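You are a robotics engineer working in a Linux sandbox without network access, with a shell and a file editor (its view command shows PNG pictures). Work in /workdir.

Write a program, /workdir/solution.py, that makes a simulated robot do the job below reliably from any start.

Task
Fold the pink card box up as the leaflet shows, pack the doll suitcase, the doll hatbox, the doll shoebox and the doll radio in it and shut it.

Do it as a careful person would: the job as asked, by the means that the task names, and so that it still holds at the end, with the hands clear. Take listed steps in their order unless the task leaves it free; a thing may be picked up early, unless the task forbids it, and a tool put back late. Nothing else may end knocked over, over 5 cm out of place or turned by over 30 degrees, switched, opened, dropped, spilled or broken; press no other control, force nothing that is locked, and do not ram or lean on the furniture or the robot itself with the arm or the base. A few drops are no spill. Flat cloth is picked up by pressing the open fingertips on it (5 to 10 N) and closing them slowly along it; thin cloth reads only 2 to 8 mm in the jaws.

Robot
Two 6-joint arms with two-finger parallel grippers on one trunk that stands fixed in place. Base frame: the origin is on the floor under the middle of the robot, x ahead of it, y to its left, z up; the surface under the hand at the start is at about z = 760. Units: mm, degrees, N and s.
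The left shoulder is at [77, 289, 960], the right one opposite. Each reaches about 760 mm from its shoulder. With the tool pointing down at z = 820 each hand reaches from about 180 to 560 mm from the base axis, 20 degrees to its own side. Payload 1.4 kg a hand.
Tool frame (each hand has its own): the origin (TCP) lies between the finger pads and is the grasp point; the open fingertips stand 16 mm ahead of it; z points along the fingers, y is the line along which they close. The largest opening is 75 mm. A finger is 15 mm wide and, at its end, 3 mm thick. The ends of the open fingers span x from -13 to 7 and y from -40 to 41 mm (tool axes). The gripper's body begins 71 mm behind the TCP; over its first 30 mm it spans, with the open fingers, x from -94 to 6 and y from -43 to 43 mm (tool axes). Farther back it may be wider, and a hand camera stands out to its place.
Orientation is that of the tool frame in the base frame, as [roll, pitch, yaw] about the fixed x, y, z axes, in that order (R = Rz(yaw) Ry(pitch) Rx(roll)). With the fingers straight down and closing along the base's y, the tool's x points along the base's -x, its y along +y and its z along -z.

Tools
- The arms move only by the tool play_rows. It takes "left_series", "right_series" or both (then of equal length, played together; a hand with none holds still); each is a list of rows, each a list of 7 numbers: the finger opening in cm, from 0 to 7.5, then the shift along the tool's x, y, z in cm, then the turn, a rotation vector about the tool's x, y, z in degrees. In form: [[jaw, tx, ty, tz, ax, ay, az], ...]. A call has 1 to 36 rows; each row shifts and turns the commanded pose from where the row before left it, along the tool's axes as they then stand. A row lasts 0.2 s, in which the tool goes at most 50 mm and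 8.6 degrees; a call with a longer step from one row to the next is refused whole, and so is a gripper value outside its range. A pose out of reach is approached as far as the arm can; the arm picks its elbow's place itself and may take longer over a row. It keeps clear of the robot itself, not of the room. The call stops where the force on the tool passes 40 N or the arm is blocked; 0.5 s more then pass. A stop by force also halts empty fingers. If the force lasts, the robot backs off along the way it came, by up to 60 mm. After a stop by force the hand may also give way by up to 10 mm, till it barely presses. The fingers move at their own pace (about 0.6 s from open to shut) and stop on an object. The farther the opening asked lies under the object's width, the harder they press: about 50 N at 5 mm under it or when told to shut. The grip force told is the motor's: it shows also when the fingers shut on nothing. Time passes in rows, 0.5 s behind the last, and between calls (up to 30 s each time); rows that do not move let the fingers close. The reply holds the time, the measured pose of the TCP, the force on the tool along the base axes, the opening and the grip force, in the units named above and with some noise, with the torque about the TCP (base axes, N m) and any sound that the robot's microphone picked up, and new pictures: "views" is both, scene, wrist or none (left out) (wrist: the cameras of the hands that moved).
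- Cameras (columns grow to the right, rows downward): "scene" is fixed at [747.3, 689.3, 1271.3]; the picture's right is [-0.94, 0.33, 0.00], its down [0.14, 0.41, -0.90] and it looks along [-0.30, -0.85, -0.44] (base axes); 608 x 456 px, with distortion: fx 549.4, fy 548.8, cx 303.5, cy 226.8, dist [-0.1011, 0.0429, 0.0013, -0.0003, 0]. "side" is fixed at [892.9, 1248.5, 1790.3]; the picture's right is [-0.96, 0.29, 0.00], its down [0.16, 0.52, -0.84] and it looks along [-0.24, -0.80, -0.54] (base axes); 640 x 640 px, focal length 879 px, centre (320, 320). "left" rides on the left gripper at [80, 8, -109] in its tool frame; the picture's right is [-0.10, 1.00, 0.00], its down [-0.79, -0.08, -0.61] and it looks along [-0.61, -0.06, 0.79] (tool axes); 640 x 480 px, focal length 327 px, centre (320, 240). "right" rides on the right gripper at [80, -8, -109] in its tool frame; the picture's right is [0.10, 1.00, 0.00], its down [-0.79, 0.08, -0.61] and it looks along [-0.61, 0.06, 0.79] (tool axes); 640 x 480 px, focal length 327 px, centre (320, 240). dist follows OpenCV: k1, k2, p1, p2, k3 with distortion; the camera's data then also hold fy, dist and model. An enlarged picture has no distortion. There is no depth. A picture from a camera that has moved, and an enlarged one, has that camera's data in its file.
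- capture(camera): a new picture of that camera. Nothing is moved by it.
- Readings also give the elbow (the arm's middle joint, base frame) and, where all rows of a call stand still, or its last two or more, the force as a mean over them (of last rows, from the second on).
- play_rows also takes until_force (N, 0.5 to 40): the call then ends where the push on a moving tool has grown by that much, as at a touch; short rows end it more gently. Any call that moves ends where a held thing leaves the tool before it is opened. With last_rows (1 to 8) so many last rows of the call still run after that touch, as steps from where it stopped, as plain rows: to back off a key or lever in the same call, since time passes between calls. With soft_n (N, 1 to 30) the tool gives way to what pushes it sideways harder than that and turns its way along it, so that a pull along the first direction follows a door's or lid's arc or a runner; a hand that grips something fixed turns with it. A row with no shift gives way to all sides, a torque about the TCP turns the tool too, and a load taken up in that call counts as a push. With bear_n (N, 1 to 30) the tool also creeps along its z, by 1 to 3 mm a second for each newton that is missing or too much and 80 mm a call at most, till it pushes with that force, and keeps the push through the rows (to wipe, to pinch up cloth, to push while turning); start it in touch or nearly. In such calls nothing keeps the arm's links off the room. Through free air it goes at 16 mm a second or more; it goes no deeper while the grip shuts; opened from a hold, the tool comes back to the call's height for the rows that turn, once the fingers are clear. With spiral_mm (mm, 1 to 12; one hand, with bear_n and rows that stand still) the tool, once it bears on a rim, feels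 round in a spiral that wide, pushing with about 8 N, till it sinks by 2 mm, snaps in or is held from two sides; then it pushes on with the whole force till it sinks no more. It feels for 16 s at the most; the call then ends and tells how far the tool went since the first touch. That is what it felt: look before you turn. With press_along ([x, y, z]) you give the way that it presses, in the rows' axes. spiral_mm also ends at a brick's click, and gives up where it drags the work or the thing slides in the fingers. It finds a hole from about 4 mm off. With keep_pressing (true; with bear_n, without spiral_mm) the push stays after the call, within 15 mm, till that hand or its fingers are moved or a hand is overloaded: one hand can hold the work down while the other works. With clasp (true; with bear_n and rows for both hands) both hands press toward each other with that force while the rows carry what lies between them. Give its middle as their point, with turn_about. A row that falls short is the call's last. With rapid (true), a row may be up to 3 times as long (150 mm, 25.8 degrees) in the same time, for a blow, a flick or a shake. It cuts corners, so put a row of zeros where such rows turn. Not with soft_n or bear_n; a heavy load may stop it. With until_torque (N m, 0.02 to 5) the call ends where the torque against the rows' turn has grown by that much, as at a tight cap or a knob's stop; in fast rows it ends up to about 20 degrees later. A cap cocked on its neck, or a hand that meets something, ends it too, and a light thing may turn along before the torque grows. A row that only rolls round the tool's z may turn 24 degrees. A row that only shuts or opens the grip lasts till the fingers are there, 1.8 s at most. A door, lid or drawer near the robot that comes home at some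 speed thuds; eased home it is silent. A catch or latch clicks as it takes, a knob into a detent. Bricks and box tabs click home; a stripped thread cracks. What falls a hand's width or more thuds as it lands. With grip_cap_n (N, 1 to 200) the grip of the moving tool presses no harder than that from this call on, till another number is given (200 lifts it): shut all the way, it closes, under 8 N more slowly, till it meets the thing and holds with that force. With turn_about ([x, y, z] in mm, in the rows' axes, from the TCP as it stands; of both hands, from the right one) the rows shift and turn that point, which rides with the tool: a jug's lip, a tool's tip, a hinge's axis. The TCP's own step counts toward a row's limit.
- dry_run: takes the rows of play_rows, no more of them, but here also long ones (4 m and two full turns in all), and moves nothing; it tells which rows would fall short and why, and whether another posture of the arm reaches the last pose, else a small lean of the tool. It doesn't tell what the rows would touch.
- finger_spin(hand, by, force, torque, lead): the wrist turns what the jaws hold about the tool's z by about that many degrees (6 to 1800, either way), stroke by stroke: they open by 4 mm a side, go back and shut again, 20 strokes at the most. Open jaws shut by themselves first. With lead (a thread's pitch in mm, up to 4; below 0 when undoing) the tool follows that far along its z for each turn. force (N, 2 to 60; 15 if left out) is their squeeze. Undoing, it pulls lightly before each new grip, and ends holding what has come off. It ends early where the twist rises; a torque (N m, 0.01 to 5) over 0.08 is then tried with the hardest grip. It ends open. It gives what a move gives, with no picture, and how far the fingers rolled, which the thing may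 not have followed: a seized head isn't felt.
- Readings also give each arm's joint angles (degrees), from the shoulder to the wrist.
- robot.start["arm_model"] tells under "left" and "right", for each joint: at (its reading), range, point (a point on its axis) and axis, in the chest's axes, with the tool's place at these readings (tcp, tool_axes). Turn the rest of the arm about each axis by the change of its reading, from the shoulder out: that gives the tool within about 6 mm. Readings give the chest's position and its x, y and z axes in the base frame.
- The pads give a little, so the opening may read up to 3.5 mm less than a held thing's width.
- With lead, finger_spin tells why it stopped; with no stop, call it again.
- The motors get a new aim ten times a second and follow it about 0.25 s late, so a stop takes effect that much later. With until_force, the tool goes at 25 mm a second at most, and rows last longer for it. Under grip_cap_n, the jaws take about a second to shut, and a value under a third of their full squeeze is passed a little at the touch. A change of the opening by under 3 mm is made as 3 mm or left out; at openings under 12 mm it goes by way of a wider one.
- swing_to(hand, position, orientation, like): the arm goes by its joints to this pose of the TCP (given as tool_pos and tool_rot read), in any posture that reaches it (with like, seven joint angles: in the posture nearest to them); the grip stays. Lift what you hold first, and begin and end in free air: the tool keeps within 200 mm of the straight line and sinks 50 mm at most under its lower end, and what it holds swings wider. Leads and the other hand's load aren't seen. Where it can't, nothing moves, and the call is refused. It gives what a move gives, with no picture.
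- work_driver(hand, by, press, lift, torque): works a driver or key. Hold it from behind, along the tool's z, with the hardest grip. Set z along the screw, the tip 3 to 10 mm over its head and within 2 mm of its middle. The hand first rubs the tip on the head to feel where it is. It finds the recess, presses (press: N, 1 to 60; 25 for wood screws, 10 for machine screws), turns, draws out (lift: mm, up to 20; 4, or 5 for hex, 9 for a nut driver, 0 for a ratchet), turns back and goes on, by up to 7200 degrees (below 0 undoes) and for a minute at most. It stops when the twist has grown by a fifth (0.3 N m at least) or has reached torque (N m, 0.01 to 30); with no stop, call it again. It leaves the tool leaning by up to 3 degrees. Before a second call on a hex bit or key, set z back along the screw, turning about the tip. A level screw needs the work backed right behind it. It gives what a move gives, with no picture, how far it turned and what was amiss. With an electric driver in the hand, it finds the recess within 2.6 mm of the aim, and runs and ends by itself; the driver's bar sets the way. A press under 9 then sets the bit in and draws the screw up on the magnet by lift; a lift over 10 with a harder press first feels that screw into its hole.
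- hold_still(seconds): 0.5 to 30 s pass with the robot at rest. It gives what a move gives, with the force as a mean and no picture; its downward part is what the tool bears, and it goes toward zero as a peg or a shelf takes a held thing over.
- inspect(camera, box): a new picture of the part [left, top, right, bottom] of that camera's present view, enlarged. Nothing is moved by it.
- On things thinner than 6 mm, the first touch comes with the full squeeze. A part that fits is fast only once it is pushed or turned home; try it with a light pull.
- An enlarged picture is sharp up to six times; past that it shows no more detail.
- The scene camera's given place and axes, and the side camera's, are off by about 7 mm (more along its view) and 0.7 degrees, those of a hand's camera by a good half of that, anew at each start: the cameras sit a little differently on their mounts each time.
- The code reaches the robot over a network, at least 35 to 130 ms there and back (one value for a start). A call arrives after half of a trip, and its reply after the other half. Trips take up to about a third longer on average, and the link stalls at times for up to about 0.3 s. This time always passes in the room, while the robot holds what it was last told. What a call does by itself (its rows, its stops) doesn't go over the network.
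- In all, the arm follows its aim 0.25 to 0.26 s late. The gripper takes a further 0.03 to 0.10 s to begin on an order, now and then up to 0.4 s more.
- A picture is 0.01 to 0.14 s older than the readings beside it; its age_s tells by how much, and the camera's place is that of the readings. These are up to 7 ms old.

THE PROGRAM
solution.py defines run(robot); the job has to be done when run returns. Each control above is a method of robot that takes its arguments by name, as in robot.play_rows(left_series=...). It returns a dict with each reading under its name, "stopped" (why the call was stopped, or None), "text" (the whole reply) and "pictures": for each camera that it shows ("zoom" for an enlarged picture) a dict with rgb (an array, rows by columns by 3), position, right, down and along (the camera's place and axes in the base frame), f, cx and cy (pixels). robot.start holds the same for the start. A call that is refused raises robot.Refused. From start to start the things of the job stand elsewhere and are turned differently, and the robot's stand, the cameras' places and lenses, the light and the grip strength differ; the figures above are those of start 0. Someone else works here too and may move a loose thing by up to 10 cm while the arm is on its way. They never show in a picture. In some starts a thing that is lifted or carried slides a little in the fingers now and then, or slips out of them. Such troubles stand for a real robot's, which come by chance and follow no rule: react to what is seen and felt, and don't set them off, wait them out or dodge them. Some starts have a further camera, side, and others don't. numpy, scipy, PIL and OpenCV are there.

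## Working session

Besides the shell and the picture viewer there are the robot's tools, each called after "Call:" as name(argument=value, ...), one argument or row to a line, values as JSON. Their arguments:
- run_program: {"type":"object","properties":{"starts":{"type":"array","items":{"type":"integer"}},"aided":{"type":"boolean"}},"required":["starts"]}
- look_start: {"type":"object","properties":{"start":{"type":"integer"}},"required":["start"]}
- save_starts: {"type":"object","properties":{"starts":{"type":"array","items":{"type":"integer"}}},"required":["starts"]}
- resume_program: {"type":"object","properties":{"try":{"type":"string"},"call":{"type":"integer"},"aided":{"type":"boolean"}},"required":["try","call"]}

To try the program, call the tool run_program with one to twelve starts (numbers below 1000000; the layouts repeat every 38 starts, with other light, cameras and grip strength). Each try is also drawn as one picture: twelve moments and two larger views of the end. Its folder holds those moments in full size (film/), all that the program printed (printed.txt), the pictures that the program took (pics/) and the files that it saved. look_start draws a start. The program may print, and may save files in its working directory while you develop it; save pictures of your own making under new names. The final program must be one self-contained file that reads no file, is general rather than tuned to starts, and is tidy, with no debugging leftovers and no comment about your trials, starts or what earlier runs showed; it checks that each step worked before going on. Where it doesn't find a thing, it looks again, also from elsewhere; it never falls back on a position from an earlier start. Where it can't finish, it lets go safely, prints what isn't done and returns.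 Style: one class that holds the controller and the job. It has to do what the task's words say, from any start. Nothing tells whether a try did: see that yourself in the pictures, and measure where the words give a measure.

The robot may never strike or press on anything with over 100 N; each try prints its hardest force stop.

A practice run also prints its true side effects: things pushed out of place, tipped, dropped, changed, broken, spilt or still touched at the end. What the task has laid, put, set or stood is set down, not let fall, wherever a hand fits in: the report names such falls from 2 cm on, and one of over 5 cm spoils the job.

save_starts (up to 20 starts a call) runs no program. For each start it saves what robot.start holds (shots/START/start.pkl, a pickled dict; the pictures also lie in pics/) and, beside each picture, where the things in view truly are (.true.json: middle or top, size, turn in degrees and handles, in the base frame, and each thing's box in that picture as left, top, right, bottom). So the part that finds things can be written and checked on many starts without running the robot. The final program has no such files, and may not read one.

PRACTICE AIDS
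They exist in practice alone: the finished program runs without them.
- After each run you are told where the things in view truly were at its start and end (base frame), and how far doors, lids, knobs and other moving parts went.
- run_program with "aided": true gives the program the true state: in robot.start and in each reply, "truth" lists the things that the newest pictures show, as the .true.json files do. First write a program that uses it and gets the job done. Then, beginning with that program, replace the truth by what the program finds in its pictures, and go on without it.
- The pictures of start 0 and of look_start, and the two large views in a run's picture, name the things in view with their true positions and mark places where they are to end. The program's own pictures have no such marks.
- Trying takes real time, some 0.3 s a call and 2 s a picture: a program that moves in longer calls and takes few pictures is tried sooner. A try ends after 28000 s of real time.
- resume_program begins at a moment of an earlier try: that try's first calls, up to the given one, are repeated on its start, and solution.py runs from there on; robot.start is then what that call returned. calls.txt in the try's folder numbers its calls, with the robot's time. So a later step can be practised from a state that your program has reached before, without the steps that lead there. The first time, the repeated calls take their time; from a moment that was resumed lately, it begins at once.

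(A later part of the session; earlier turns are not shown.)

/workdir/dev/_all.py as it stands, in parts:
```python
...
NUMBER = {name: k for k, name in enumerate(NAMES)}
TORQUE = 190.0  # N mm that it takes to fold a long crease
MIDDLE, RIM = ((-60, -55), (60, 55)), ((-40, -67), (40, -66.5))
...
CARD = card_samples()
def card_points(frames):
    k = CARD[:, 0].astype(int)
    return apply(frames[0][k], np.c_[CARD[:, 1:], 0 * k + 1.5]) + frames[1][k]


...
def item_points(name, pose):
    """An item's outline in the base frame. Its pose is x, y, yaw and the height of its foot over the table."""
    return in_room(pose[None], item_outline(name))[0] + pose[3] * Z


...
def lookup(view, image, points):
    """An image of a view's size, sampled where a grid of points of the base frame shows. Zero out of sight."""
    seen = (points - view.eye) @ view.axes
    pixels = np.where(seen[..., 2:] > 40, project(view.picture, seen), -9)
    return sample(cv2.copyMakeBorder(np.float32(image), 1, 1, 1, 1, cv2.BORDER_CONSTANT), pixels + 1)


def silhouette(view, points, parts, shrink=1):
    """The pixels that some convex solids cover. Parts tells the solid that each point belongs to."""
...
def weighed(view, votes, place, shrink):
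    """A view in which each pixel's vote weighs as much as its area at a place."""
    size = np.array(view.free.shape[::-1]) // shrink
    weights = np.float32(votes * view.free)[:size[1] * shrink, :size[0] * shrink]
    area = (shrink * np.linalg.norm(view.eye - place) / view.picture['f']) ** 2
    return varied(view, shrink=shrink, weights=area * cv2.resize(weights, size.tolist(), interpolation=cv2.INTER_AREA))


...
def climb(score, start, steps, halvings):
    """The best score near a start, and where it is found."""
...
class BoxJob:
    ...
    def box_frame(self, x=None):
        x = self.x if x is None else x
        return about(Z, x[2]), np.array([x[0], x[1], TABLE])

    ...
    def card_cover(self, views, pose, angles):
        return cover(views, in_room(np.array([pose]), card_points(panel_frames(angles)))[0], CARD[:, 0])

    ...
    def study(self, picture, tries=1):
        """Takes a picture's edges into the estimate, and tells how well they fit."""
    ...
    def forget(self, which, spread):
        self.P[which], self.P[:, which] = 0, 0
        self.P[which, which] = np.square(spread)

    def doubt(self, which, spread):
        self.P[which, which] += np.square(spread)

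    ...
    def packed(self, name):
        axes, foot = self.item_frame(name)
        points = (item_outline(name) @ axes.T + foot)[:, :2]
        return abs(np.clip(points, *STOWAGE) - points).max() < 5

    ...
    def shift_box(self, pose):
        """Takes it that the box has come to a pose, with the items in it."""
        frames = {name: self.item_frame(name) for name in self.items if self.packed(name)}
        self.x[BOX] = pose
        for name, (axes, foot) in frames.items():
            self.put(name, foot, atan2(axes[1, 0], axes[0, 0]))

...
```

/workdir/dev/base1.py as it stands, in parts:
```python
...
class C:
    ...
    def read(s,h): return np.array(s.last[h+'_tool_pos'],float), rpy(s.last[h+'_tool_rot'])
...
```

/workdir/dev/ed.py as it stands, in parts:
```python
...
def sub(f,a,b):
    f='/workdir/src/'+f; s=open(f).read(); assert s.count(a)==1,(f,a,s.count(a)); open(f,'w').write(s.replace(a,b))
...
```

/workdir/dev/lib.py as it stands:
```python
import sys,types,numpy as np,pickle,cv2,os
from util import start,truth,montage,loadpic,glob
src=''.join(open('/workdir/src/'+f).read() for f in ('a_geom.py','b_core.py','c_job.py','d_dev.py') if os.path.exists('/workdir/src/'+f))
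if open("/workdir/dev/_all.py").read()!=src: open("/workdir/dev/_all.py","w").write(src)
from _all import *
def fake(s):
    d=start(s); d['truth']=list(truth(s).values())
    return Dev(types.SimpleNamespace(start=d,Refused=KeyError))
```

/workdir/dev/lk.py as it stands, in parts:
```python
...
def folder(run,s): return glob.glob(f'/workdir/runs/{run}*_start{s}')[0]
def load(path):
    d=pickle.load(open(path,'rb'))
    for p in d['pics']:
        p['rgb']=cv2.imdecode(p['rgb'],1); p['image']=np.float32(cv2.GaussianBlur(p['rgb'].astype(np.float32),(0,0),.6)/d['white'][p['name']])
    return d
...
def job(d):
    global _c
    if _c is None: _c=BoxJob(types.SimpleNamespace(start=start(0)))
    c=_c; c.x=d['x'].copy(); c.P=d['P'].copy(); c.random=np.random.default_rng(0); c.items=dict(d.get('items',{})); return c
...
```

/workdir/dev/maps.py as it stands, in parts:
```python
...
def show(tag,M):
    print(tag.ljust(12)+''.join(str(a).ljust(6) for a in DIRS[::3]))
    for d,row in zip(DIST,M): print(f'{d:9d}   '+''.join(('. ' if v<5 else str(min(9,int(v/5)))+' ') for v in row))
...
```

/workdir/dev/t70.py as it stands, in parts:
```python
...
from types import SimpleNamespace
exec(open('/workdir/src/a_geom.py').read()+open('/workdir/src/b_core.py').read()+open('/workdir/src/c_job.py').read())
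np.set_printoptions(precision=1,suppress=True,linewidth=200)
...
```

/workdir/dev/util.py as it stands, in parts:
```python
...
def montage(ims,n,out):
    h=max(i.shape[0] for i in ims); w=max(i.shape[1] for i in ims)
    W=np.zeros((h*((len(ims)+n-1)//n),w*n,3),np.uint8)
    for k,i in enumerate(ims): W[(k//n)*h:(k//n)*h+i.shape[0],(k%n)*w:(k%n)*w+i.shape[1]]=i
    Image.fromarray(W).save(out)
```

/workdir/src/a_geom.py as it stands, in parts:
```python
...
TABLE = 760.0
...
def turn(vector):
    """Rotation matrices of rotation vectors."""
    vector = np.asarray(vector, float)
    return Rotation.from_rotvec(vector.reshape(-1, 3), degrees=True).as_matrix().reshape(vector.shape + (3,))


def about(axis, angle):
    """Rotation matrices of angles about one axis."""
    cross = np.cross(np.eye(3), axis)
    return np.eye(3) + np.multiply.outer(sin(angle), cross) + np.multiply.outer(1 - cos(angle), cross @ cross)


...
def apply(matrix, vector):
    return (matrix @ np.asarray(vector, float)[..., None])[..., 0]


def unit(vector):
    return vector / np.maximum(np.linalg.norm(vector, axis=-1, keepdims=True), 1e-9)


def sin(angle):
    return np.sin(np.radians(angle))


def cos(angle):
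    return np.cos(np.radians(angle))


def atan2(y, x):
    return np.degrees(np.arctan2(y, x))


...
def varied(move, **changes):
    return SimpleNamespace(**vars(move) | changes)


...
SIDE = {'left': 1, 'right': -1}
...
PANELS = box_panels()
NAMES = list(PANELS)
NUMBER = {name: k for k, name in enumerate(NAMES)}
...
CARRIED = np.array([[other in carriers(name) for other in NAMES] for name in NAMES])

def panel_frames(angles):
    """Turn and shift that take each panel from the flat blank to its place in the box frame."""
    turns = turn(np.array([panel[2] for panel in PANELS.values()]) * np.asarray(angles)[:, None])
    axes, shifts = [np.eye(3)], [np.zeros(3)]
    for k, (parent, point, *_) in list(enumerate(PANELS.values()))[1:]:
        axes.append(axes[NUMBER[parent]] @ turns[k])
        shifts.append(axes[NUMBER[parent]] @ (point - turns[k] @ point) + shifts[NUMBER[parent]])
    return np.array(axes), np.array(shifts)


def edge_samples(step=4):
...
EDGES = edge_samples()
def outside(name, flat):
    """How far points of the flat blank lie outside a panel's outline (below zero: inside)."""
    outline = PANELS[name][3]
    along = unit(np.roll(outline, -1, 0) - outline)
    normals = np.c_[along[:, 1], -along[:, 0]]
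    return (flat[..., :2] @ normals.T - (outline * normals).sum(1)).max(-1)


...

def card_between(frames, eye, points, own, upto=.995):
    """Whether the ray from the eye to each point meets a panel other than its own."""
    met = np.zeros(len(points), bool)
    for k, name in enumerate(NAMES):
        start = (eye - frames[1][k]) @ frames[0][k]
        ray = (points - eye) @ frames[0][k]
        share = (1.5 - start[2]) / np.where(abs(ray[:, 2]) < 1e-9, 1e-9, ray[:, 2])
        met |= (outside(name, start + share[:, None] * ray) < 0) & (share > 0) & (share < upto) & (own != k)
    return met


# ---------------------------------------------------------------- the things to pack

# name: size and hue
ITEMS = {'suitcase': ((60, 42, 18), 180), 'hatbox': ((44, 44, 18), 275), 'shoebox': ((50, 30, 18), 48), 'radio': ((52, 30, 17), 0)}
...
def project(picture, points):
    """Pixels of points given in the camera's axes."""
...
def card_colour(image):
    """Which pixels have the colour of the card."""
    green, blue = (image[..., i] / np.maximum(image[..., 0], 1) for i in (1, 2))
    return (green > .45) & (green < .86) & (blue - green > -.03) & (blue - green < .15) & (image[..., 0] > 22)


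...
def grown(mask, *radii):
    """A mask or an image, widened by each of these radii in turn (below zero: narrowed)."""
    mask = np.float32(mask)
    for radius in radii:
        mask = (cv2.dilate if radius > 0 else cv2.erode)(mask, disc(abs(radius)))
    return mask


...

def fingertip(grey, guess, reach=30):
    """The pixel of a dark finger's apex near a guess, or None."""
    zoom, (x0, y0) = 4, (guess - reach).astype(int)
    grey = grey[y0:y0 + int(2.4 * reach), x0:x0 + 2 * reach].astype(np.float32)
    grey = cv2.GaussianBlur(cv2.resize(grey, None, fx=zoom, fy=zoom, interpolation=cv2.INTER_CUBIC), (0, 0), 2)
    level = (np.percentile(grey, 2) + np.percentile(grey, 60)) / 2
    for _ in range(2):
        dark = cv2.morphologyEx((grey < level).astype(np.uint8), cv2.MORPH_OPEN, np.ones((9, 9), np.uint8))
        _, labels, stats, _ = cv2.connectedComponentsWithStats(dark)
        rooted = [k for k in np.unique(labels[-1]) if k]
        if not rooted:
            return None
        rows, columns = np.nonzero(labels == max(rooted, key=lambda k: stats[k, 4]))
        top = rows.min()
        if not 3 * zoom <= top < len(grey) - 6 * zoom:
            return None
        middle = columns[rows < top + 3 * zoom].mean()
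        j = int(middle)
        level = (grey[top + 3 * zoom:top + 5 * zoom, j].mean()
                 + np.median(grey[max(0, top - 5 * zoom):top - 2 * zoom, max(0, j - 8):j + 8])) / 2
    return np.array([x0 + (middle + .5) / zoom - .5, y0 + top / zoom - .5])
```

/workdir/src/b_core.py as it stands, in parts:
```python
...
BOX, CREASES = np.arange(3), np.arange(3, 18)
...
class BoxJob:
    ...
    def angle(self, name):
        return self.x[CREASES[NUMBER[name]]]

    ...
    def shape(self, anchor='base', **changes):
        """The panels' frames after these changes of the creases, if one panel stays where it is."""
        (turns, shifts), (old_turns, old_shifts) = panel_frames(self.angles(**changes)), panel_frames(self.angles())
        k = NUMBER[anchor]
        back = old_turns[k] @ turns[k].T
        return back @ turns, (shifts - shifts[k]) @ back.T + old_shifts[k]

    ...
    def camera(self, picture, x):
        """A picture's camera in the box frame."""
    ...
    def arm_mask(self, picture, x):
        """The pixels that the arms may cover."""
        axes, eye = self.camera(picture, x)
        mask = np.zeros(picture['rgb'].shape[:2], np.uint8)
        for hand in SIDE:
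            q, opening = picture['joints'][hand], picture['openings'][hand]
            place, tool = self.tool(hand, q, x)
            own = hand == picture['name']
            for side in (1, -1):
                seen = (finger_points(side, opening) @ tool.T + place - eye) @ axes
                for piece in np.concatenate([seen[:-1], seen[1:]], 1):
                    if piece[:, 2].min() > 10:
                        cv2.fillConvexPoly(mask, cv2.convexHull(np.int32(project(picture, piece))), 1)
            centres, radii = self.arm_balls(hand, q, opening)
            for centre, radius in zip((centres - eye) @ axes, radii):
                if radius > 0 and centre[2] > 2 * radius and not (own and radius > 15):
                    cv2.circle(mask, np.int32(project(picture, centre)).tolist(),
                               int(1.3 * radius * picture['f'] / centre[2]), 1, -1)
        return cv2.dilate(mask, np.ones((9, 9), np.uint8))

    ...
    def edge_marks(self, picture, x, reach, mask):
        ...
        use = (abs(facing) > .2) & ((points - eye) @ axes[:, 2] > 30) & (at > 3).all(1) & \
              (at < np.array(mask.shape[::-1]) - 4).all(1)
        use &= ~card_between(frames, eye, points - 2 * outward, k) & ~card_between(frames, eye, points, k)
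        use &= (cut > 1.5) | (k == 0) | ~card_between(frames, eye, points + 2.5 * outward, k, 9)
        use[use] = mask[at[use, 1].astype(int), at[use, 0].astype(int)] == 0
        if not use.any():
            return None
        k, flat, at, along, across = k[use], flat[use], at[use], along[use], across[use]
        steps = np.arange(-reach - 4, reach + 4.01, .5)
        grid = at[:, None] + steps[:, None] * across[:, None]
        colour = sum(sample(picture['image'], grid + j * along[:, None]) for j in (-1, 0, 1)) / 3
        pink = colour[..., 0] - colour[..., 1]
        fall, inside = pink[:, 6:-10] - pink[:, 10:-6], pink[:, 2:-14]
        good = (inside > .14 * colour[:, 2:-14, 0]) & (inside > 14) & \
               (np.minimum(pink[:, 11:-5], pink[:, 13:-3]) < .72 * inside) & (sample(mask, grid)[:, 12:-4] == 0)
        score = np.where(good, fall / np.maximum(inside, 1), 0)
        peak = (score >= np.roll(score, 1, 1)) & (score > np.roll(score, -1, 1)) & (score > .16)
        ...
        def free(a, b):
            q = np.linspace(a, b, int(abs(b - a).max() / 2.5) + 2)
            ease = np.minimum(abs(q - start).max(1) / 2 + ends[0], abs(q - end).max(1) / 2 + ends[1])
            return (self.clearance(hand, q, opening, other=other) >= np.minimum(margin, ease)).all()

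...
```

View /workdir/m1.png

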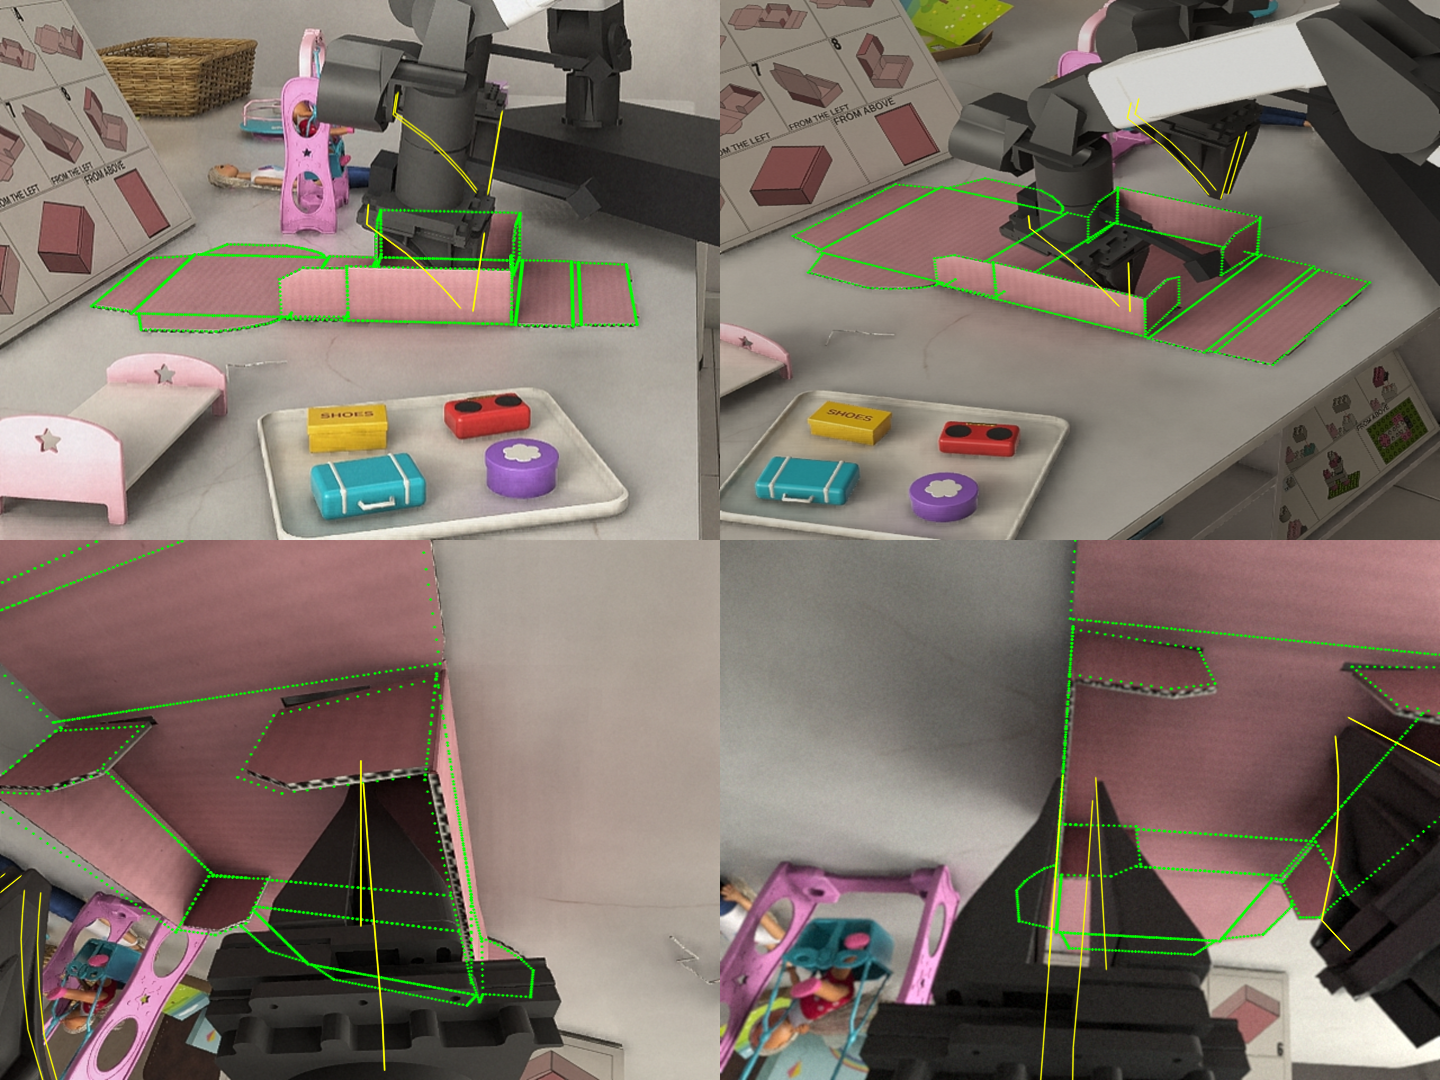

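```bash
cd /workdir/dev; sed -n 20,68p ../src/a_geom.py; cp ../src/a_geom.py a_geom_old13.py; cp ../src/b_core.py b_core_old13.py; cp ../src/c_job.py c_job_old13.py; cat ed.py
```

```text
def turn(vector):
    """Rotation matrices of rotation vectors."""
    vector = np.asarray(vector, float)
    return Rotation.from_rotvec(vector.reshape(-1, 3), degrees=True).as_matrix().reshape(vector.shape + (3,))


def about(axis, angle):
    """Rotation matrices of angles about one axis."""
    cross = np.cross(np.eye(3), axis)
    return np.eye(3) + np.multiply.outer(sin(angle), cross) + np.multiply.outer(1 - cos(angle), cross @ cross)


def turn_of(matrix):
    return Rotation.from_matrix(matrix).as_rotvec(degrees=True)


def apply(matrix, vector):
    return (matrix @ np.asarray(vector, float)[..., None])[..., 0]


def unit(vector):
    return vector / np.maximum(np.linalg.norm(vector, axis=-1, keepdims=True), 1e-9)


def sin(angle):
    return np.sin(np.radians(angle))


def cos(angle):
    return np.cos(np.radians(angle))


def atan2(y, x):
    return np.degrees(np.arctan2(y, x))


def acos(value):
    return np.degrees(np.arccos(np.clip(value, -1, 1)))


def varied(move, **changes):
    return SimpleNamespace(**vars(move) | changes)


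def variant(move, number):
    """One of a move's variants."""
    return varied(move, **{name: value[number] for name, value in vars(move).items()
import re
def sub(f,a,b):
    f='/workdir/src/'+f; s=open(f).read(); assert s.count(a)==1,(f,a,s.count(a)); open(f,'w').write(s.replace(a,b))
def body(f,name,new):
    f='/workdir/src/'+f; s=open(f).read(); m=re.search(r'    def '+name+r'\(.*?(?=\n    (?:def |@|# ---)|\Z)',s,re.S); open(f,'w').write(s[:m.start()]+new.strip('\n')+'\n'+s[m.end():])
```

```bash
cd /workdir/dev; cat > ch4.py <<'E'
from ed import *
s=open('/workdir/src/a_geom.py').read()
def fn(name,new):
    global s
    m=re.search(r'\ndef '+name+r'\(.*?(?=\n\n\n)',s,re.S); s=s[:m.start()]+'\n'+new.strip('\n')+s[m.end():]
fn('panel_frames','''
def panel_frames(angles):
    """Turn and shift that take each panel from the flat blank to its place in the box frame."""
    turns = np.moveaxis(turn(np.array([panel[2] for panel in PANELS.values()]) * np.asarray(angles)[..., None]), -3, 0)
    axes, shifts = [turns[0]], [0 * turns[0, ..., 0]]
    for k, (parent, point, *_) in list(enumerate(PANELS.values()))[1:]:
        axes.append(axes[NUMBER[parent]] @ turns[k])
        shifts.append(apply(axes[NUMBER[parent]], point - turns[k] @ point) + shifts[NUMBER[parent]])
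    return np.stack(axes, -3), np.stack(shifts, -2)
''')
fn('card_between','''
def card_between(frames, eye, points, own, upto=.995):
    """Whether the ray from the eye to each point meets a panel other than its own. Frames and eye may be stacks."""
    met, rays = np.zeros(points.shape[:-1], bool), points - eye[..., None, :]
    for k, name in enumerate(NAMES):
        turns = frames[0][..., k, :, :]
        start, ray = (eye - frames[1][..., k, :])[..., None, :] @ turns, rays @ turns
        share = (1.5 - start[..., 2]) / np.where(abs(ray[..., 2]) < 1e-9, 1e-9, ray[..., 2])
        x, y = (start[..., i] + share * ray[..., i] for i in (0, 1))
        (left, near), (right, far) = PANELS[name][3].min(0), PANELS[name][3].max(0)
        close = (x > left) & (x < right) & (y > near) & (y < far) & (share > 0) & (share < upto) & (own != k)
        met[close] |= outside(name, np.c_[x[close], y[close]]) < 0
    return met
''')
s=s.replace('''def fingertip(grey''','''def edge_pixels(picture, axes, eye, frames, rows, free):
    """Where rows of the card's cut edges show in a picture: their points in the flat blank, their pixels, the ways
    along and out of the card there, and whether they can be seen. Camera (box frame) and frames may be stacks."""
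    def pixel(places):
        return project(picture, (places - eye[..., None, :]) @ axes)

    k = rows[:, 0].astype(int)
    turns, flat = frames[0][..., k, :, :], np.c_[rows[:, 1:3], 0 * k + 1.5]
    middles, normals, outward = apply(turns, flat) + frames[1][..., k, :], turns[..., 2], apply(turns[..., :2], rows[:, 3:5])
    facing = (normals * unit(eye[..., None, :] - middles)).sum(-1)
    lift = 1.5 * np.sign(facing)[..., None]
    points = middles + lift * normals
    at = pixel(points)
    along = unit(pixel(points + np.cross(normals, outward)) - at)
    across = along[..., ::-1] * [1, -1]
    across *= np.sign((across * (pixel(points + outward) - at)).sum(-1, keepdims=True))
    cut = ((pixel(middles - lift * normals) - at) * across).sum(-1)
    seen = (abs(facing) > .2) & (((points - eye[..., None, :]) @ axes)[..., 2] > 30)
    seen &= (at > 3).all(-1) & (at < np.array(free.shape[::-1]) - 4).all(-1)
    seen[seen] = free[at[seen, 1].astype(int), at[seen, 0].astype(int)]
    seen &= ~card_between(frames, eye, points - 2 * outward, k) & ~card_between(frames, eye, points, k)
    seen &= (cut > 1.5) | (k == 0) | ~card_between(frames, eye, points + 2.5 * outward, k, 9)
    return flat + lift * Z, at, along, across, seen


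def card_edges(image, slack):
    """For twelve directions, how clearly the card's colour ends in that direction within some pixels of each pixel."""
    pink = np.clip((image[..., 0] - image[..., 1]) / (image[..., 0] + 8), PINK_LOW, PINK_HIGH) * grown(card_colour(image), 2)
    slopes = np.stack([cv2.Sobel(cv2.GaussianBlur(pink, (0, 0), 1), -1, *order) for order in ((1, 0), (0, 1))], -1)
    falls = [-slopes @ [cos(a), sin(a)] - abs(slopes @ [-sin(a), cos(a)]) for a in range(0, 360, 30)]
    return np.array([cv2.GaussianBlur(grown(np.clip(GAIN * fall, 0, 1), slack), (0, 0), .6 * slack) for fall in falls])


PINK_LOW, PINK_HIGH, GAIN, BASE = .06, .22, 6, .45


def support(views, poses, angles, rows):
    """For each pose and shape of the box, by how many of these rows of its cut edges the views bear it out, less
    those that they should show and don't; and how many they should show."""
    frames, boxes, origins = panel_frames(angles), about(Z, -poses[:, 2]), poses * [1, 1, 0] + TABLE * Z
    total, count = 0, 0
    for view in views:
        _, at, _, across, seen = edge_pixels(view.picture, boxes @ view.axes, apply(boxes, view.eye - origins), frames, rows, view.free)
        column, row = np.moveaxis(np.where(seen[..., None], at + .5, 0).astype(int), -1, 0)
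        way = np.round(atan2(across[..., 1], across[..., 0]) / 30).astype(int) % 12
        total, count = total + (seen * (view.edges[way, row, column] - BASE)).sum(1), count + seen.sum(1)
    return total, count


def fingertip(grey''')
open('/workdir/src/a_geom.py','w').write(s)
s=open('/workdir/src/b_core.py').read()
a=s.index("        axes, eye = self.camera(picture, x)\n        frames = panel_frames(x[CREASES])\n        k = EDGES"); b=s.index("        steps = np.arange(-reach - 4")
s=s[:a]+'''        *found, seen = edge_pixels(picture, *self.camera(picture, x), panel_frames(x[CREASES]), EDGES, mask == 0)
        if not seen.any():
            return None
        k, (flat, at, along, across) = EDGES[seen, 0].astype(int), (part[seen] for part in found)
'''+s[b:]
open('/workdir/src/b_core.py','w').write(s)
E
python ch4.py; cat > t2.py <<'E'
from lk import *
import time
d=load(f"{folder('072',25)}/look014.pkl"); c=job(d); c.x[CREASES]=d['true']
t=time.time(); views=[c.view(p) for p in d['pics']]; print(time.time()-t)
t=time.time(); views=[varied(v,edges=card_edges(v.image,5 if v.picture['name'] in SIDE else 2)) for v in views]; print(time.time()-t)
for n in ('earR','earL','rearL','rearR','sideL','sideR','wingL','flap','back','front'):
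    t=time.time(); A=np.arange(-24,181,4.); ang=np.tile(c.x[CREASES],(len(A),1)); ang[:,NUMBER[n]]=A
    rows=EDGES[CARRIED[EDGES[:,0].astype(int),NUMBER[n]]]
    print(n,round(c.angle(n)),len(rows),end=' ')
    for v in views:
        s,k=support([v],np.tile(c.x[BOX],(len(A),1)),ang,rows); j=abs(A-c.angle(n)).argmin(); print('|',A[s.argmax()],round(s.max()),'true',round(s[j]),k[j],end=' ')
    print(round(time.time()-t,2))
montage([cv2.resize(np.uint8(np.dstack([v.edges[0:4].max(0),v.edges[4:8].max(0),v.edges[8:].max(0)])*200*v.free[...,None]+v.picture['rgb']*.2),(560,420)) for v in views],2,'/workdir/m1.png')
E
python t2.py
```

```text
0.01788640022277832
0.1634678840637207
earR 93 37 | 176.0 2 true 0 0 | 180.0 4 true -1 9 | 96.0 7 true 5 17 | 100.0 5 true -1 14 0.02
earL 93 37 | -12.0 7 true 0 0 | 96.0 4 true 3 7 | 88.0 4 true 4 12 | 96.0 2 true -1 11 0.02
rearL -3 34 | -8.0 7 true 7 13 | -8.0 7 true 7 21 | -12.0 4 true 0 0 | -4.0 6 true 6 12 0.02
rearR 93 34 | 88.0 0 true 0 0 | 180.0 0 true 0 0 | 92.0 11 true 11 21 | 80.0 1 true 1 3 0.02
sideL 86 105 | 80.0 7 true 7 13 | 84.0 10 true 10 47 | 88.0 4 true 1 12 | 84.0 6 true 6 23 0.03
sideR 90 105 | 84.0 2 true 2 4 | 88.0 15 true 14 36 | 96.0 36 true 33 70 | 84.0 6 true 1 18 0.03
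wingL 0 37 | 0.0 19 true 19 36 | 0.0 20 true 20 37 | -24.0 0 true 0 0 | 0.0 14 true 14 27 0.02
flap 0 57 | 0.0 31 true 31 57 | 0.0 31 true 31 57 | -24.0 0 true 0 0 | 8.0 9 true 8 18 0.02
back 0 155 | 0.0 82 true 82 153 | 0.0 57 true 57 106 | 60.0 10 true 3 6 | 0.0 27 true 27 55 0.03
front 0 85 | 0.0 46 true 46 85 | 0.0 46 true 46 84 | -12.0 7 true 2 14 | 40.0 6 true 4 7 0.02
```

View /workdir/m1.png

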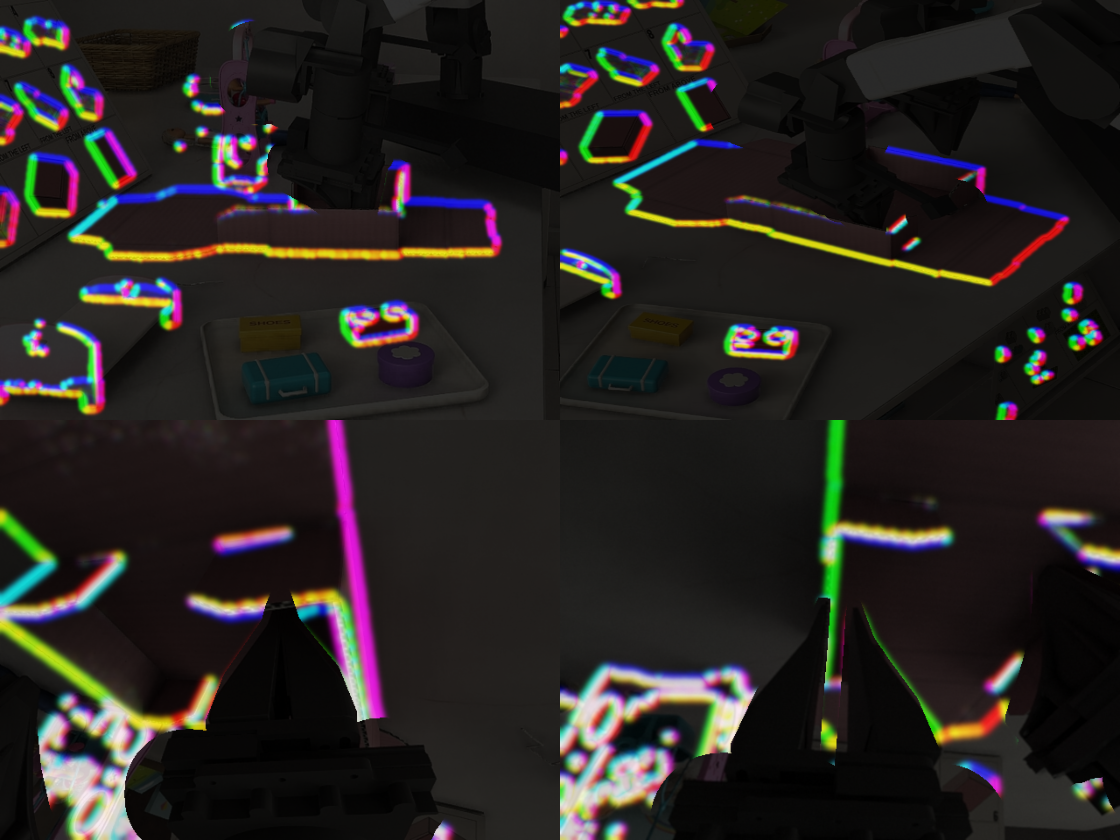

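```bash
cd /workdir/dev; python - <<'E'
from ed import *
s=open('/workdir/src/a_geom.py').read()
a=s.index("    pink = np.clip((image[..., 0] - image[..., 1])"); b=s.index("def support(")
s=s[:a]+'''    pink = cv2.GaussianBlur(np.clip((image[..., 0] - image[..., 1]) / (image[..., 0] + 8), 0, .5), (0, 0), BLUR)
    slopes = np.stack([cv2.Sobel(pink, -1, *order) for order in ((1, 0), (0, 1))], -1)
    slopes *= (grown(card_colour(image), -1, 4) / np.maximum(grown(pink, 3), .15))[..., None]
    falls = [-slopes @ np.float32([cos(a), sin(a)]) - .7 * abs(slopes @ np.float32([-sin(a), cos(a)])) for a in range(0, 360, 30)]
    return np.array([cv2.GaussianBlur(grown(np.clip(GAIN * (fall - FLOOR), 0, 1), slack), (0, 0), .6 * slack) for fall in falls])


BLUR, FLOOR, GAIN, BASE = .8, .2, 3, .4


'''+s[b:]
open('/workdir/src/a_geom.py','w').write(s)
E
python t2.py
```

```text
0.017513513565063477
0.1505870819091797
earR 93 37 | 176.0 2 true 0 0 | 180.0 5 true 4 9 | 92.0 8 true 8 17 | 96.0 7 true 2 14 0.02
earL 93 37 | -12.0 8 true 0 0 | 180.0 6 true 4 7 | 88.0 5 true 4 12 | 96.0 6 true 1 11 0.02
rearL -3 34 | -4.0 8 true 8 13 | -8.0 9 true 9 21 | -12.0 4 true 0 0 | -8.0 8 true 7 12 0.02
rearR 93 34 | 88.0 0 true 0 0 | 180.0 1 true 0 0 | 96.0 10 true 10 21 | 84.0 2 true 2 3 0.02
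sideL 86 105 | 76.0 9 true 8 13 | 84.0 20 true 20 47 | 88.0 5 true 2 12 | 84.0 10 true 10 23 0.03
sideR 90 105 | 176.0 6 true 2 4 | 88.0 22 true 21 36 | 100.0 35 true 30 70 | 84.0 8 true 5 18 0.03
wingL 0 37 | 0.0 21 true 21 36 | 0.0 22 true 22 37 | -24.0 0 true 0 0 | 0.0 15 true 15 27 0.02
flap 0 57 | 0.0 34 true 34 57 | 0.0 34 true 34 57 | -24.0 0 true 0 0 | 4.0 10 true 10 18 0.02
back 0 155 | 0.0 91 true 91 153 | 0.0 63 true 63 106 | -4.0 5 true 3 6 | 0.0 31 true 31 55 0.03
front 0 85 | 0.0 51 true 51 85 | 0.0 50 true 50 84 | -12.0 7 true 2 14 | 40.0 7 true 4 7 0.02
```

View /workdir/m1.png

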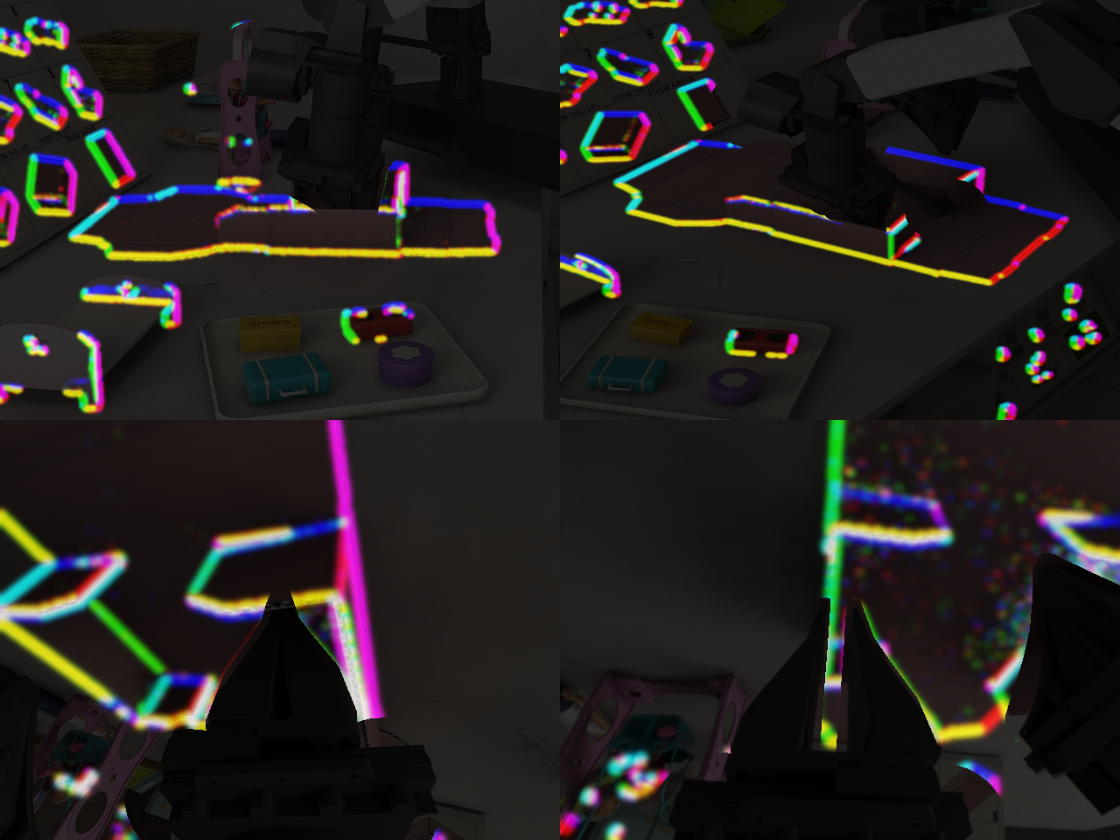

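```bash
cd /workdir/dev; python - <<'E'
from ed import *
sub('a_geom.py','''BLUR, FLOOR, GAIN, BASE = .8, .2, 3, .4
''','''BLUR, FLOOR, GAIN, BASE, VETO, STRONG, WEAK, HSL = .8, .2, 3, .4, .5, 7, 2, 6
''')
sub('a_geom.py','''def support(views, poses, angles, rows):
    """For each pose and shape of the box, by how many of these rows of its cut edges the views bear it out, less
    those that they should show and don't; and how many they should show."""
    frames, boxes, origins = panel_frames(angles), about(Z, -poses[:, 2]), poses * [1, 1, 0] + TABLE * Z
    total, count = 0, 0
    for view in views:
        _, at, _, across, seen = edge_pixels(view.picture, boxes @ view.axes, apply(boxes, view.eye - origins), frames, rows, view.free)
        column, row = np.moveaxis(np.where(seen[..., None], at + .5, 0).astype(int), -1, 0)
        way = np.round(atan2(across[..., 1], across[..., 0]) / 30).astype(int) % 12
        total, count = total + (seen * (view.edges[way, row, column] - BASE)).sum(1), count + seen.sum(1)
    return total, count
''','''def support(views, poses, angles, panels):
    """For each pose and shape of the box, how well views bear out some of its panels: by their cut edges, less the
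    edges and faces that should show and don't. Also how many points of the edges should show."""
    frames, boxes, origins = panel_frames(angles), about(Z, -poses[:, 2]), poses * [1, 1, 0] + TABLE * Z
    rows, faces = EDGES[panels[EDGES[:, 0].astype(int)]], card_points(frames)[:, panels[CARD[:, 0].astype(int)]]
    total, count = 0, 0
    for view in views:
        _, at, _, across, seen = edge_pixels(view.picture, boxes @ view.axes, apply(boxes, view.eye - origins), frames, rows, view.free)
        column, row = np.moveaxis(np.where(seen[..., None], at + .5, 0).astype(int), -1, 0)
        way = np.round(atan2(across[..., 1], across[..., 0]) / 30).astype(int) % 12
        total += (seen * (view.edges[way, row, column] - BASE)).sum(1) - VETO * lookup(view, view.bare, faces @ boxes + origins[:, None]).sum(1)
        count += seen.sum(1)
    return total, count
''')
sub('a_geom.py','''    return apply(frames[0][k], np.c_[CARD[:, 1:], 0 * k + 1.5]) + frames[1][k]''','''    return apply(frames[0][..., k, :, :], np.c_[CARD[:, 1:], 0 * k + 1.5]) + frames[1][..., k, :]''')
sub('a_geom.py','''TORQUE = 190.0''','''SWINGS = np.array([(-30, 180) if 'ear' in name else (0, 96 if name in ('front', 'back', 'lid') else 120) for name in NAMES])
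TORQUE = 190.0''')
s=open('/workdir/src/b_core.py').read()
s+='''
    def edge_view(self, picture):
        """A view with the card's edges, and the pixels that show neither card nor a thing that is packed."""
        view, slack = self.view(picture), HSL if picture['name'] in SIDE else 2
        for name, pose in self.items.items():
            view.free &= grown(silhouette(view, item_points(name, pose), np.zeros(48)), 3) == 0
        card = card_colour(view.image)
        return varied(weighed(view, 2 * card - 1, self.box_frame()[1], 4), edges=card_edges(view.image, slack),
                      bare=view.free * (1 - grown(card, 3 * slack, -2 * slack)))

    def locate(self, views):
        """Takes the pose near the old one that the views bear out best, and tells how well they do."""
        angles, everything = self.angles(), np.ones(len(NAMES), bool)
        poses = np.array([self.x[BOX], climb(lambda pose: self.card_cover(views, pose, angles), self.x[BOX], [16, 16, 8], 3)[1]])
        for spread in (4, 2, 0):
            poses = np.r_[poses, poses.repeat(6 * spread, 0) + self.random.normal(size=(12 * spread, 3)) * [spread, spread, spread / 3]]
            scores, counts = support(views, poses, np.tile(angles, (len(poses), 1)), everything)
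            scores[0] += 8 + .03 * counts[0]
            poses = poses[[0, scores.argmax()]]
        if scores[1] > scores[0]:
            self.shift_box(poses[1])
            self.doubt(BOX, [4, 4, 1.5])
        return scores.max() / (counts[scores.argmax()] + 20)

    def scan(self, views, names, inertia):
        """Takes the angles of some creases that the views bear out best, if that is by more than the inertia.
        Tells by how much they beat quite different ones."""
        creases, count = [NUMBER[name] for name in names], 60 if len(names) == 1 else 900
        panels, angles = CARRIED[:, creases].any(1), np.tile(self.angles(), (count + 1, 1))
        shares = np.linspace(0, 1, count)[:, None] if len(names) == 1 else self.random.random((count, len(names)))
        angles[1:, creases] = SWINGS[creases, 0] + shares * np.ptp(SWINGS[creases], axis=1)
        unexplained = []
        for view in views:
            _, at, _, _, seen = edge_pixels(view.picture, *self.camera(view.picture, self.x), self.shape(), EDGES, view.free)
            taken, at = np.zeros(view.free.shape), at[seen & ~panels[EDGES[:, 0].astype(int)]].astype(int)
            taken[at[:, 1], at[:, 0]] = 1
            unexplained.append(varied(view, free=view.free & (grown(taken, 7 if view.picture['name'] in SIDE else 4) == 0)))
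        scores = support(unexplained, np.tile(self.x[BOX], (count + 1, 1)), angles, panels)[0]
        best = (scores + inertia * np.exp(-((angles - angles[0]) ** 2).sum(1) / 12 ** 2) + (np.arange(count + 1) == 0)).argmax()
        if best:
            self.forget(CREASES[creases], 4)
        self.x[CREASES] = angles[best]
        return scores[best] - scores[abs(angles - angles[best]).max(1) > 20].max()

    def update(self, pictures, names):
        """Fits the box's pose and creases to some pictures. Tells whether they bear out the pose and the named creases."""
        views, loose = [self.edge_view(picture) for picture in pictures], NAMES[1:]
        if self.clicks > 1:
            loose = [name for name in loose if not name.startswith(('front', 'top', 'inner', 'ear', 'side'))]
        self.doubt(BOX, [1, 1, .4])
        self.doubt(CREASES[[NUMBER[name] for name in loose]], 1)
        self.forget(CREASES[[NUMBER[name] for name in names]], 4)
        self.locate(views)
        if len(names) > 1:
            self.scan(views, names, WEAK)
        self.margins = {name: self.scan(views, [name], WEAK if name in names else STRONG) for name in loose}
        self.quality = self.locate(views)
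        for picture in pictures:
            self.study(picture)
'''
open('/workdir/src/b_core.py','w').write(s)
E
cat > upd.py <<'E'
"""upd.py [noside] [K=V ...] : run the real update through recorded runs"""
import os; os.environ['OMP_NUM_THREADS']=os.environ['OPENBLAS_NUM_THREADS']='1'
from lk import *
import _all,time
from multiprocessing import Pool
cv2.setNumThreads(1)
for a in sys.argv[1:]:
    if '=' in a: k,v=a.split('='); setattr(_all,k,eval(v))
RUNS=getattr(_all,'RUNS','060 064 072').split()
def ats(f):
    return sorted((int(os.path.basename(g)[2:-4]),g) for g in glob.glob(f+'/at*.pkl'))
def prep(f,path,A):
    d=load(path); c=job(d); g=[g for n,g in A if n<=d['calls']]
    if g: at=pickle.load(open(g[-1],'rb')); c.items=dict(at['items'])
    c.clicks=2*(abs(d['true'][2:4]-[81,98.5]).max()<2.5); c.hold=None
    if 'side' not in sys.argv: d['pics']=[p for p in d['pics'] if p['name']!='side']
    return d,c
def one(f):
    out=[]; A=ats(f); mine=None
    for path in sorted(glob.glob(f+'/look*.pkl'))[:getattr(_all,'MOST',45)]:
        d,c=prep(f,path,A)
        if d['tb'] is None: continue
        if mine is None: off=d['x'][BOX]-d['tb']
        names=[n for n in d['names']]
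        if mine is not None:
            keep=np.array([n not in names for n in NAMES]); c.x[CREASES]=np.where(keep&(abs(mine-last)<10),mine,c.x[CREASES]); 
        prior=c.x.copy(); t=time.time(); c.update(d['pics'],names); mine=c.x[CREASES].copy(); last=d['true']
        wrap=lambda v:(v+180)%360-180
        out.append(dict(f=f.split('/')[-1],n=int(path[-7:-4]),who=d['who'][0],names=names,true=d['true'],prior=prior[CREASES],est=mine,box=wrap(c.x[BOX]-d['tb']-off),box0=wrap(prior[BOX]-d['tb']-off),
                        margins=c.margins,q=c.quality,t=time.time()-t,sd=np.sqrt(np.diag(c.P))[CREASES],clicks=c.clicks))
    return out
if __name__=='__main__':
    F=[f for r in RUNS for f in sorted(glob.glob(f'/workdir/runs/{r}_start*')) if '064_start9' not in f]
    with Pool(2) as p: R=sum(p.map(one,F,1),[])
    pickle.dump(R,open('/tmp/upd.pkl','wb'))
E
cat > upds.py <<'E'
from lib import *
R=pickle.load(open('/tmp/upd.pkl','rb')); v='v' in sys.argv
print(len(R),'time',np.mean([r['t'] for r in R]).round(2))
b=np.array([np.hypot(*r['box'][:2]) for r in R]); b0=np.array([np.hypot(*r['box0'][:2]) for r in R]); q=np.array([r['q'] for r in R])
print('box err pct',np.percentile(b,[50,90,97]).round(1),'>7:',(b>7).sum(),'moved',(b0>7).sum(),'quality good',np.percentile(q[b<7],[0,2,10,50]).round(2))
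for r,e in zip(R,b):
    if e>7 and v: print('  BOX',r['f'],r['n'],r['who'],r['box0'].round(),r['box'].round(),round(r['q'],2))
E=[];bad=[];un=[]
for r in R:
    for k,n in enumerate(NAMES):
        e=r['est'][k]-r['true'][k]
        if n in r['names']:
            E.append(abs(e))
            if abs(e)>7: bad.append(f"  {r['f']} {r['n']} {n} true {r['true'][k]:.0f} prior {r['prior'][k]:.0f} est {r['est'][k]:.0f} m {r['margins'].get(n,0):.1f} sd {r['sd'][k]:.1f}")
        elif abs(e)>10 and np.hypot(*r['box'][:2])<7: un.append(f"  un {r['f']} {r['n']} {n} true {r['true'][k]:.0f} prior {r['prior'][k]:.0f} est {r['est'][k]:.0f} m {r['margins'].get(n,0):.1f}")
print('named',len(E),np.percentile(E,[50,80,90]).round(1),'bad',len(bad),'unnamed bad',len(un))
if v: print('\n'.join(bad+un[:40]))
E
time python upd.py RUNS='"072"'; python upds.py v
```

```text
205 time 1.03
box err pct [  1.9   3.5 123. ] >7: 12 moved 17 quality good [0.2 0.2 0.4 0.5]
  BOX 072_start34 24 work [ 91.  46. 105.] [-46. -41.  77.] -0.69
  BOX 072_start34 25 work [-121.   79.  148.] [-134.   16. -179.] 0.29
  BOX 072_start34 26 confirm [0. 0. 0.] [-103.   66. -119.] -0.58
  BOX 072_start34 27 seat_tabs [0. 0. 0.] [  4. 141. -17.] -0.18
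  BOX 072_start34 28 confirm [0. 0. 0.] [-93.  69. -21.] -1.0
  BOX 072_start34 29 seat_tabs [0. 0. 0.] [-21. 135. -31.] -0.57
  BOX 072_start34 30 confirm [0. 0. 0.] [-126.   38. -130.] -0.62
  BOX 072_start34 31 seat_tabs [0. 0. 0.] [-60. 107. -94.] -0.76
  BOX 072_start34 32 confirm [0. 0. 0.] [ 152. -152.   96.] 0.4
  BOX 072_start34 33 seat_tabs [0. 0. 0.] [-126. -173.  -66.] -0.38
  BOX 072_start9 26 seat_tabs [-5. 13. -0.] [-17.   9. -12.] 0.14
  BOX 072_start9 28 seat_tabs [ 14. -11.   1.] [-4. 13. -4.] 0.24
named 119 [ 2.2 22.1 56.8] bad 37 unnamed bad 42
  072_start0 15 sideL true 48 prior 90 est 38 m 29.6 sd 1.3
  072_start25 8 rearL true -2 prior 90 est -15 m 2.4 sd 3.6
  072_start25 16 rearL true 93 prior 90 est 113 m 2.8 sd 3.9
  072_start25 20 top true 81 prior 90 est 91 m 0.0 sd 2.8
  072_start3 3 sideR true 86 prior 90 est 51 m 4.0 sd 2.6
  072_start3 10 rearR true 5 prior 90 est -4 m 12.5 sd 2.1
  072_start3 16 rearL true 79 prior 90 est 182 m 2.6 sd 0.8
  072_start3 22 top true 0 prior 70 est 90 m 11.1 sd 2.9
  072_start3 22 inner true -0 prior 105 est 102 m 15.1 sd 2.8
  072_start3 30 top true 81 prior 90 est 92 m 0.0 sd 2.4
  072_start33 18 top true 80 prior 90 est 112 m 0.0 sd 2.1
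  072_start33 18 inner true 99 prior 90 est 76 m 0.0 sd 3.5
  072_start34 7 sideR true 84 prior 90 est 92 m 16.2 sd 2.6
  072_start34 23 front true 60 prior 90 est 83 m 34.7 sd 1.4
  072_start34 23 top true 12 prior 70 est 117 m 3.6 sd 4.0
  072_start34 23 inner true 108 prior 105 est 15 m 0.9 sd 4.0
  072_start34 27 top true 7 prior 70 est 71 m -1.1 sd 4.0
  072_start34 27 inner true 113 prior 105 est 16 m 0.4 sd 4.0
  072_start34 29 front true 62 prior 90 est 91 m 23.8 sd 4.0
  072_start34 29 top true 7 prior 70 est 93 m 11.4 sd 4.0
  072_start34 29 inner true 113 prior 105 est 100 m 8.6 sd 4.0
  072_start34 31 front true 62 prior 90 est 90 m -1.9 sd 4.0
  072_start34 31 top true 7 prior 70 est 70 m 0.3 sd 4.0
  072_start34 31 inner true 113 prior 105 est 105 m -0.9 sd 4.0
  072_start34 33 front true 62 prior 90 est 94 m 4.0 sd 4.0
  072_start34 33 top true 7 prior 70 est 45 m 2.4 sd 4.0
  072_start34 33 inner true 113 prior 105 est 28 m 1.1 sd 4.0
  072_start9 22 top true 70 prior 70 est 92 m 37.7 sd 2.4
  072_start9 22 inner true 108 prior 105 est 100 m 24.8 sd 2.8
  072_start9 24 top true 54 prior 70 est 30 m 22.2 sd 2.9
  072_start9 24 inner true 61 prior 105 est 79 m 20.9 sd 2.8
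  072_start9 26 front true 28 prior 90 est 85 m 21.7 sd 2.2
  072_start9 26 top true 41 prior 70 est 111 m 2.9 sd 2.8
  072_start9 26 inner true 63 prior 105 est 77 m 4.6 sd 3.2
  072_start9 28 front true 23 prior 90 est 58 m 8.5 sd 4.0
  072_start9 28 top true 38 prior 70 est 98 m 5.9 sd 4.0
  072_start9 28 inner true 61 prior 105 est 112 m 5.6 sd 4.0
  un 072_start25 3 earL true -42 prior 0 est -0 m -4.0
  un 072_start25 3 rearL true -42 prior -3 est 177 m 3.9
  un 072_start25 6 earR true -43 prior 1 est 1 m -7.2
  un 072_start25 6 rearR true -43 prior 1 est 173 m 2.8
  un 072_start25 33 wingL true 97 prior 98 est 41 m 2.1
  un 072_start25 40 top true 81 prior 91 est 91 m 0.0
  un 072_start3 3 earR true -41 prior 0 est -0 m -5.7
  un 072_start3 3 rearR true -41 prior -0 est -0 m -4.2
  un 072_start3 6 earL true -42 prior 0 est 0 m -4.1
  un 072_start3 6 rearL true -42 prior -0 est 176 m 1.3
  un 072_start3 8 earR true -41 prior -41 est 9 m 0.0
  un 072_start3 8 rearR true -41 prior -41 est 166 m 0.1
  un 072_start3 9 earR true -41 prior -41 est -19 m -0.1
  un 072_start3 10 earR true -41 prior -41 est 59 m 0.3
  un 072_start3 12 sideL true 84 prior 92 est 94 m 3.9
  un 072_start3 14 sideL true 84 prior 89 est 99 m 12.9
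  un 072_start3 16 earL true 95 prior 90 est 184 m 8.5
  un 072_start3 23 sideR true 89 prior 81 est 76 m 18.9
  un 072_start3 37 rearL true 79 prior 70 est 67 m 6.9
  un 072_start3 39 rearR true 94 prior 92 est 181 m 7.3
  un 072_start3 41 wingL true 96 prior 96 est 84 m 6.7
  un 072_start33 3 earL true -42 prior 1 est 1 m -7.9
  un 072_start34 4 earL true -42 prior 0 est 179 m 9.1
  un 072_start34 4 rearL true -42 prior -0 est -31 m 5.0
  un 072_start34 7 earR true -43 prior 0 est -32 m 3.6
  un 072_start34 7 rearR true -43 prior 1 est 134 m 0.4
  un 072_start34 19 front true 51 prior 7 est 99 m 14.0
  un 072_start34 19 top true 54 prior -0 est 88 m 4.5
  un 072_start34 19 inner true 26 prior 1 est 2 m -7.8
  un 072_start34 23 back true 10 prior -0 est -0 m 109.1
  un 072_start34 23 earR true 94 prior 84 est 80 m -4.0
  un 072_start9 3 earL true -42 prior 1 est 1 m -1.3
  un 072_start9 3 rearL true -42 prior 7 est 7 m -1.6
  un 072_start9 8 earR true -43 prior 0 est 0 m -2.3
  un 072_start9 8 rearR true -43 prior -6 est -30 m 6.0
  un 072_start9 16 sideR true 89 prior 83 est 103 m 11.3
  un 072_start9 16 earR true 152 prior -43 est 163 m 2.4
  un 072_start9 19 wingL true 0 prior 2 est 18 m 8.4
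  un 072_start9 22 wingL true 0 prior 2 est 18 m -0.2
  un 072_start9 23 front true 52 prior 90 est 94 m 1.8
real	1m54.025s
user	3m34.779s
sys	0m1.781s
```

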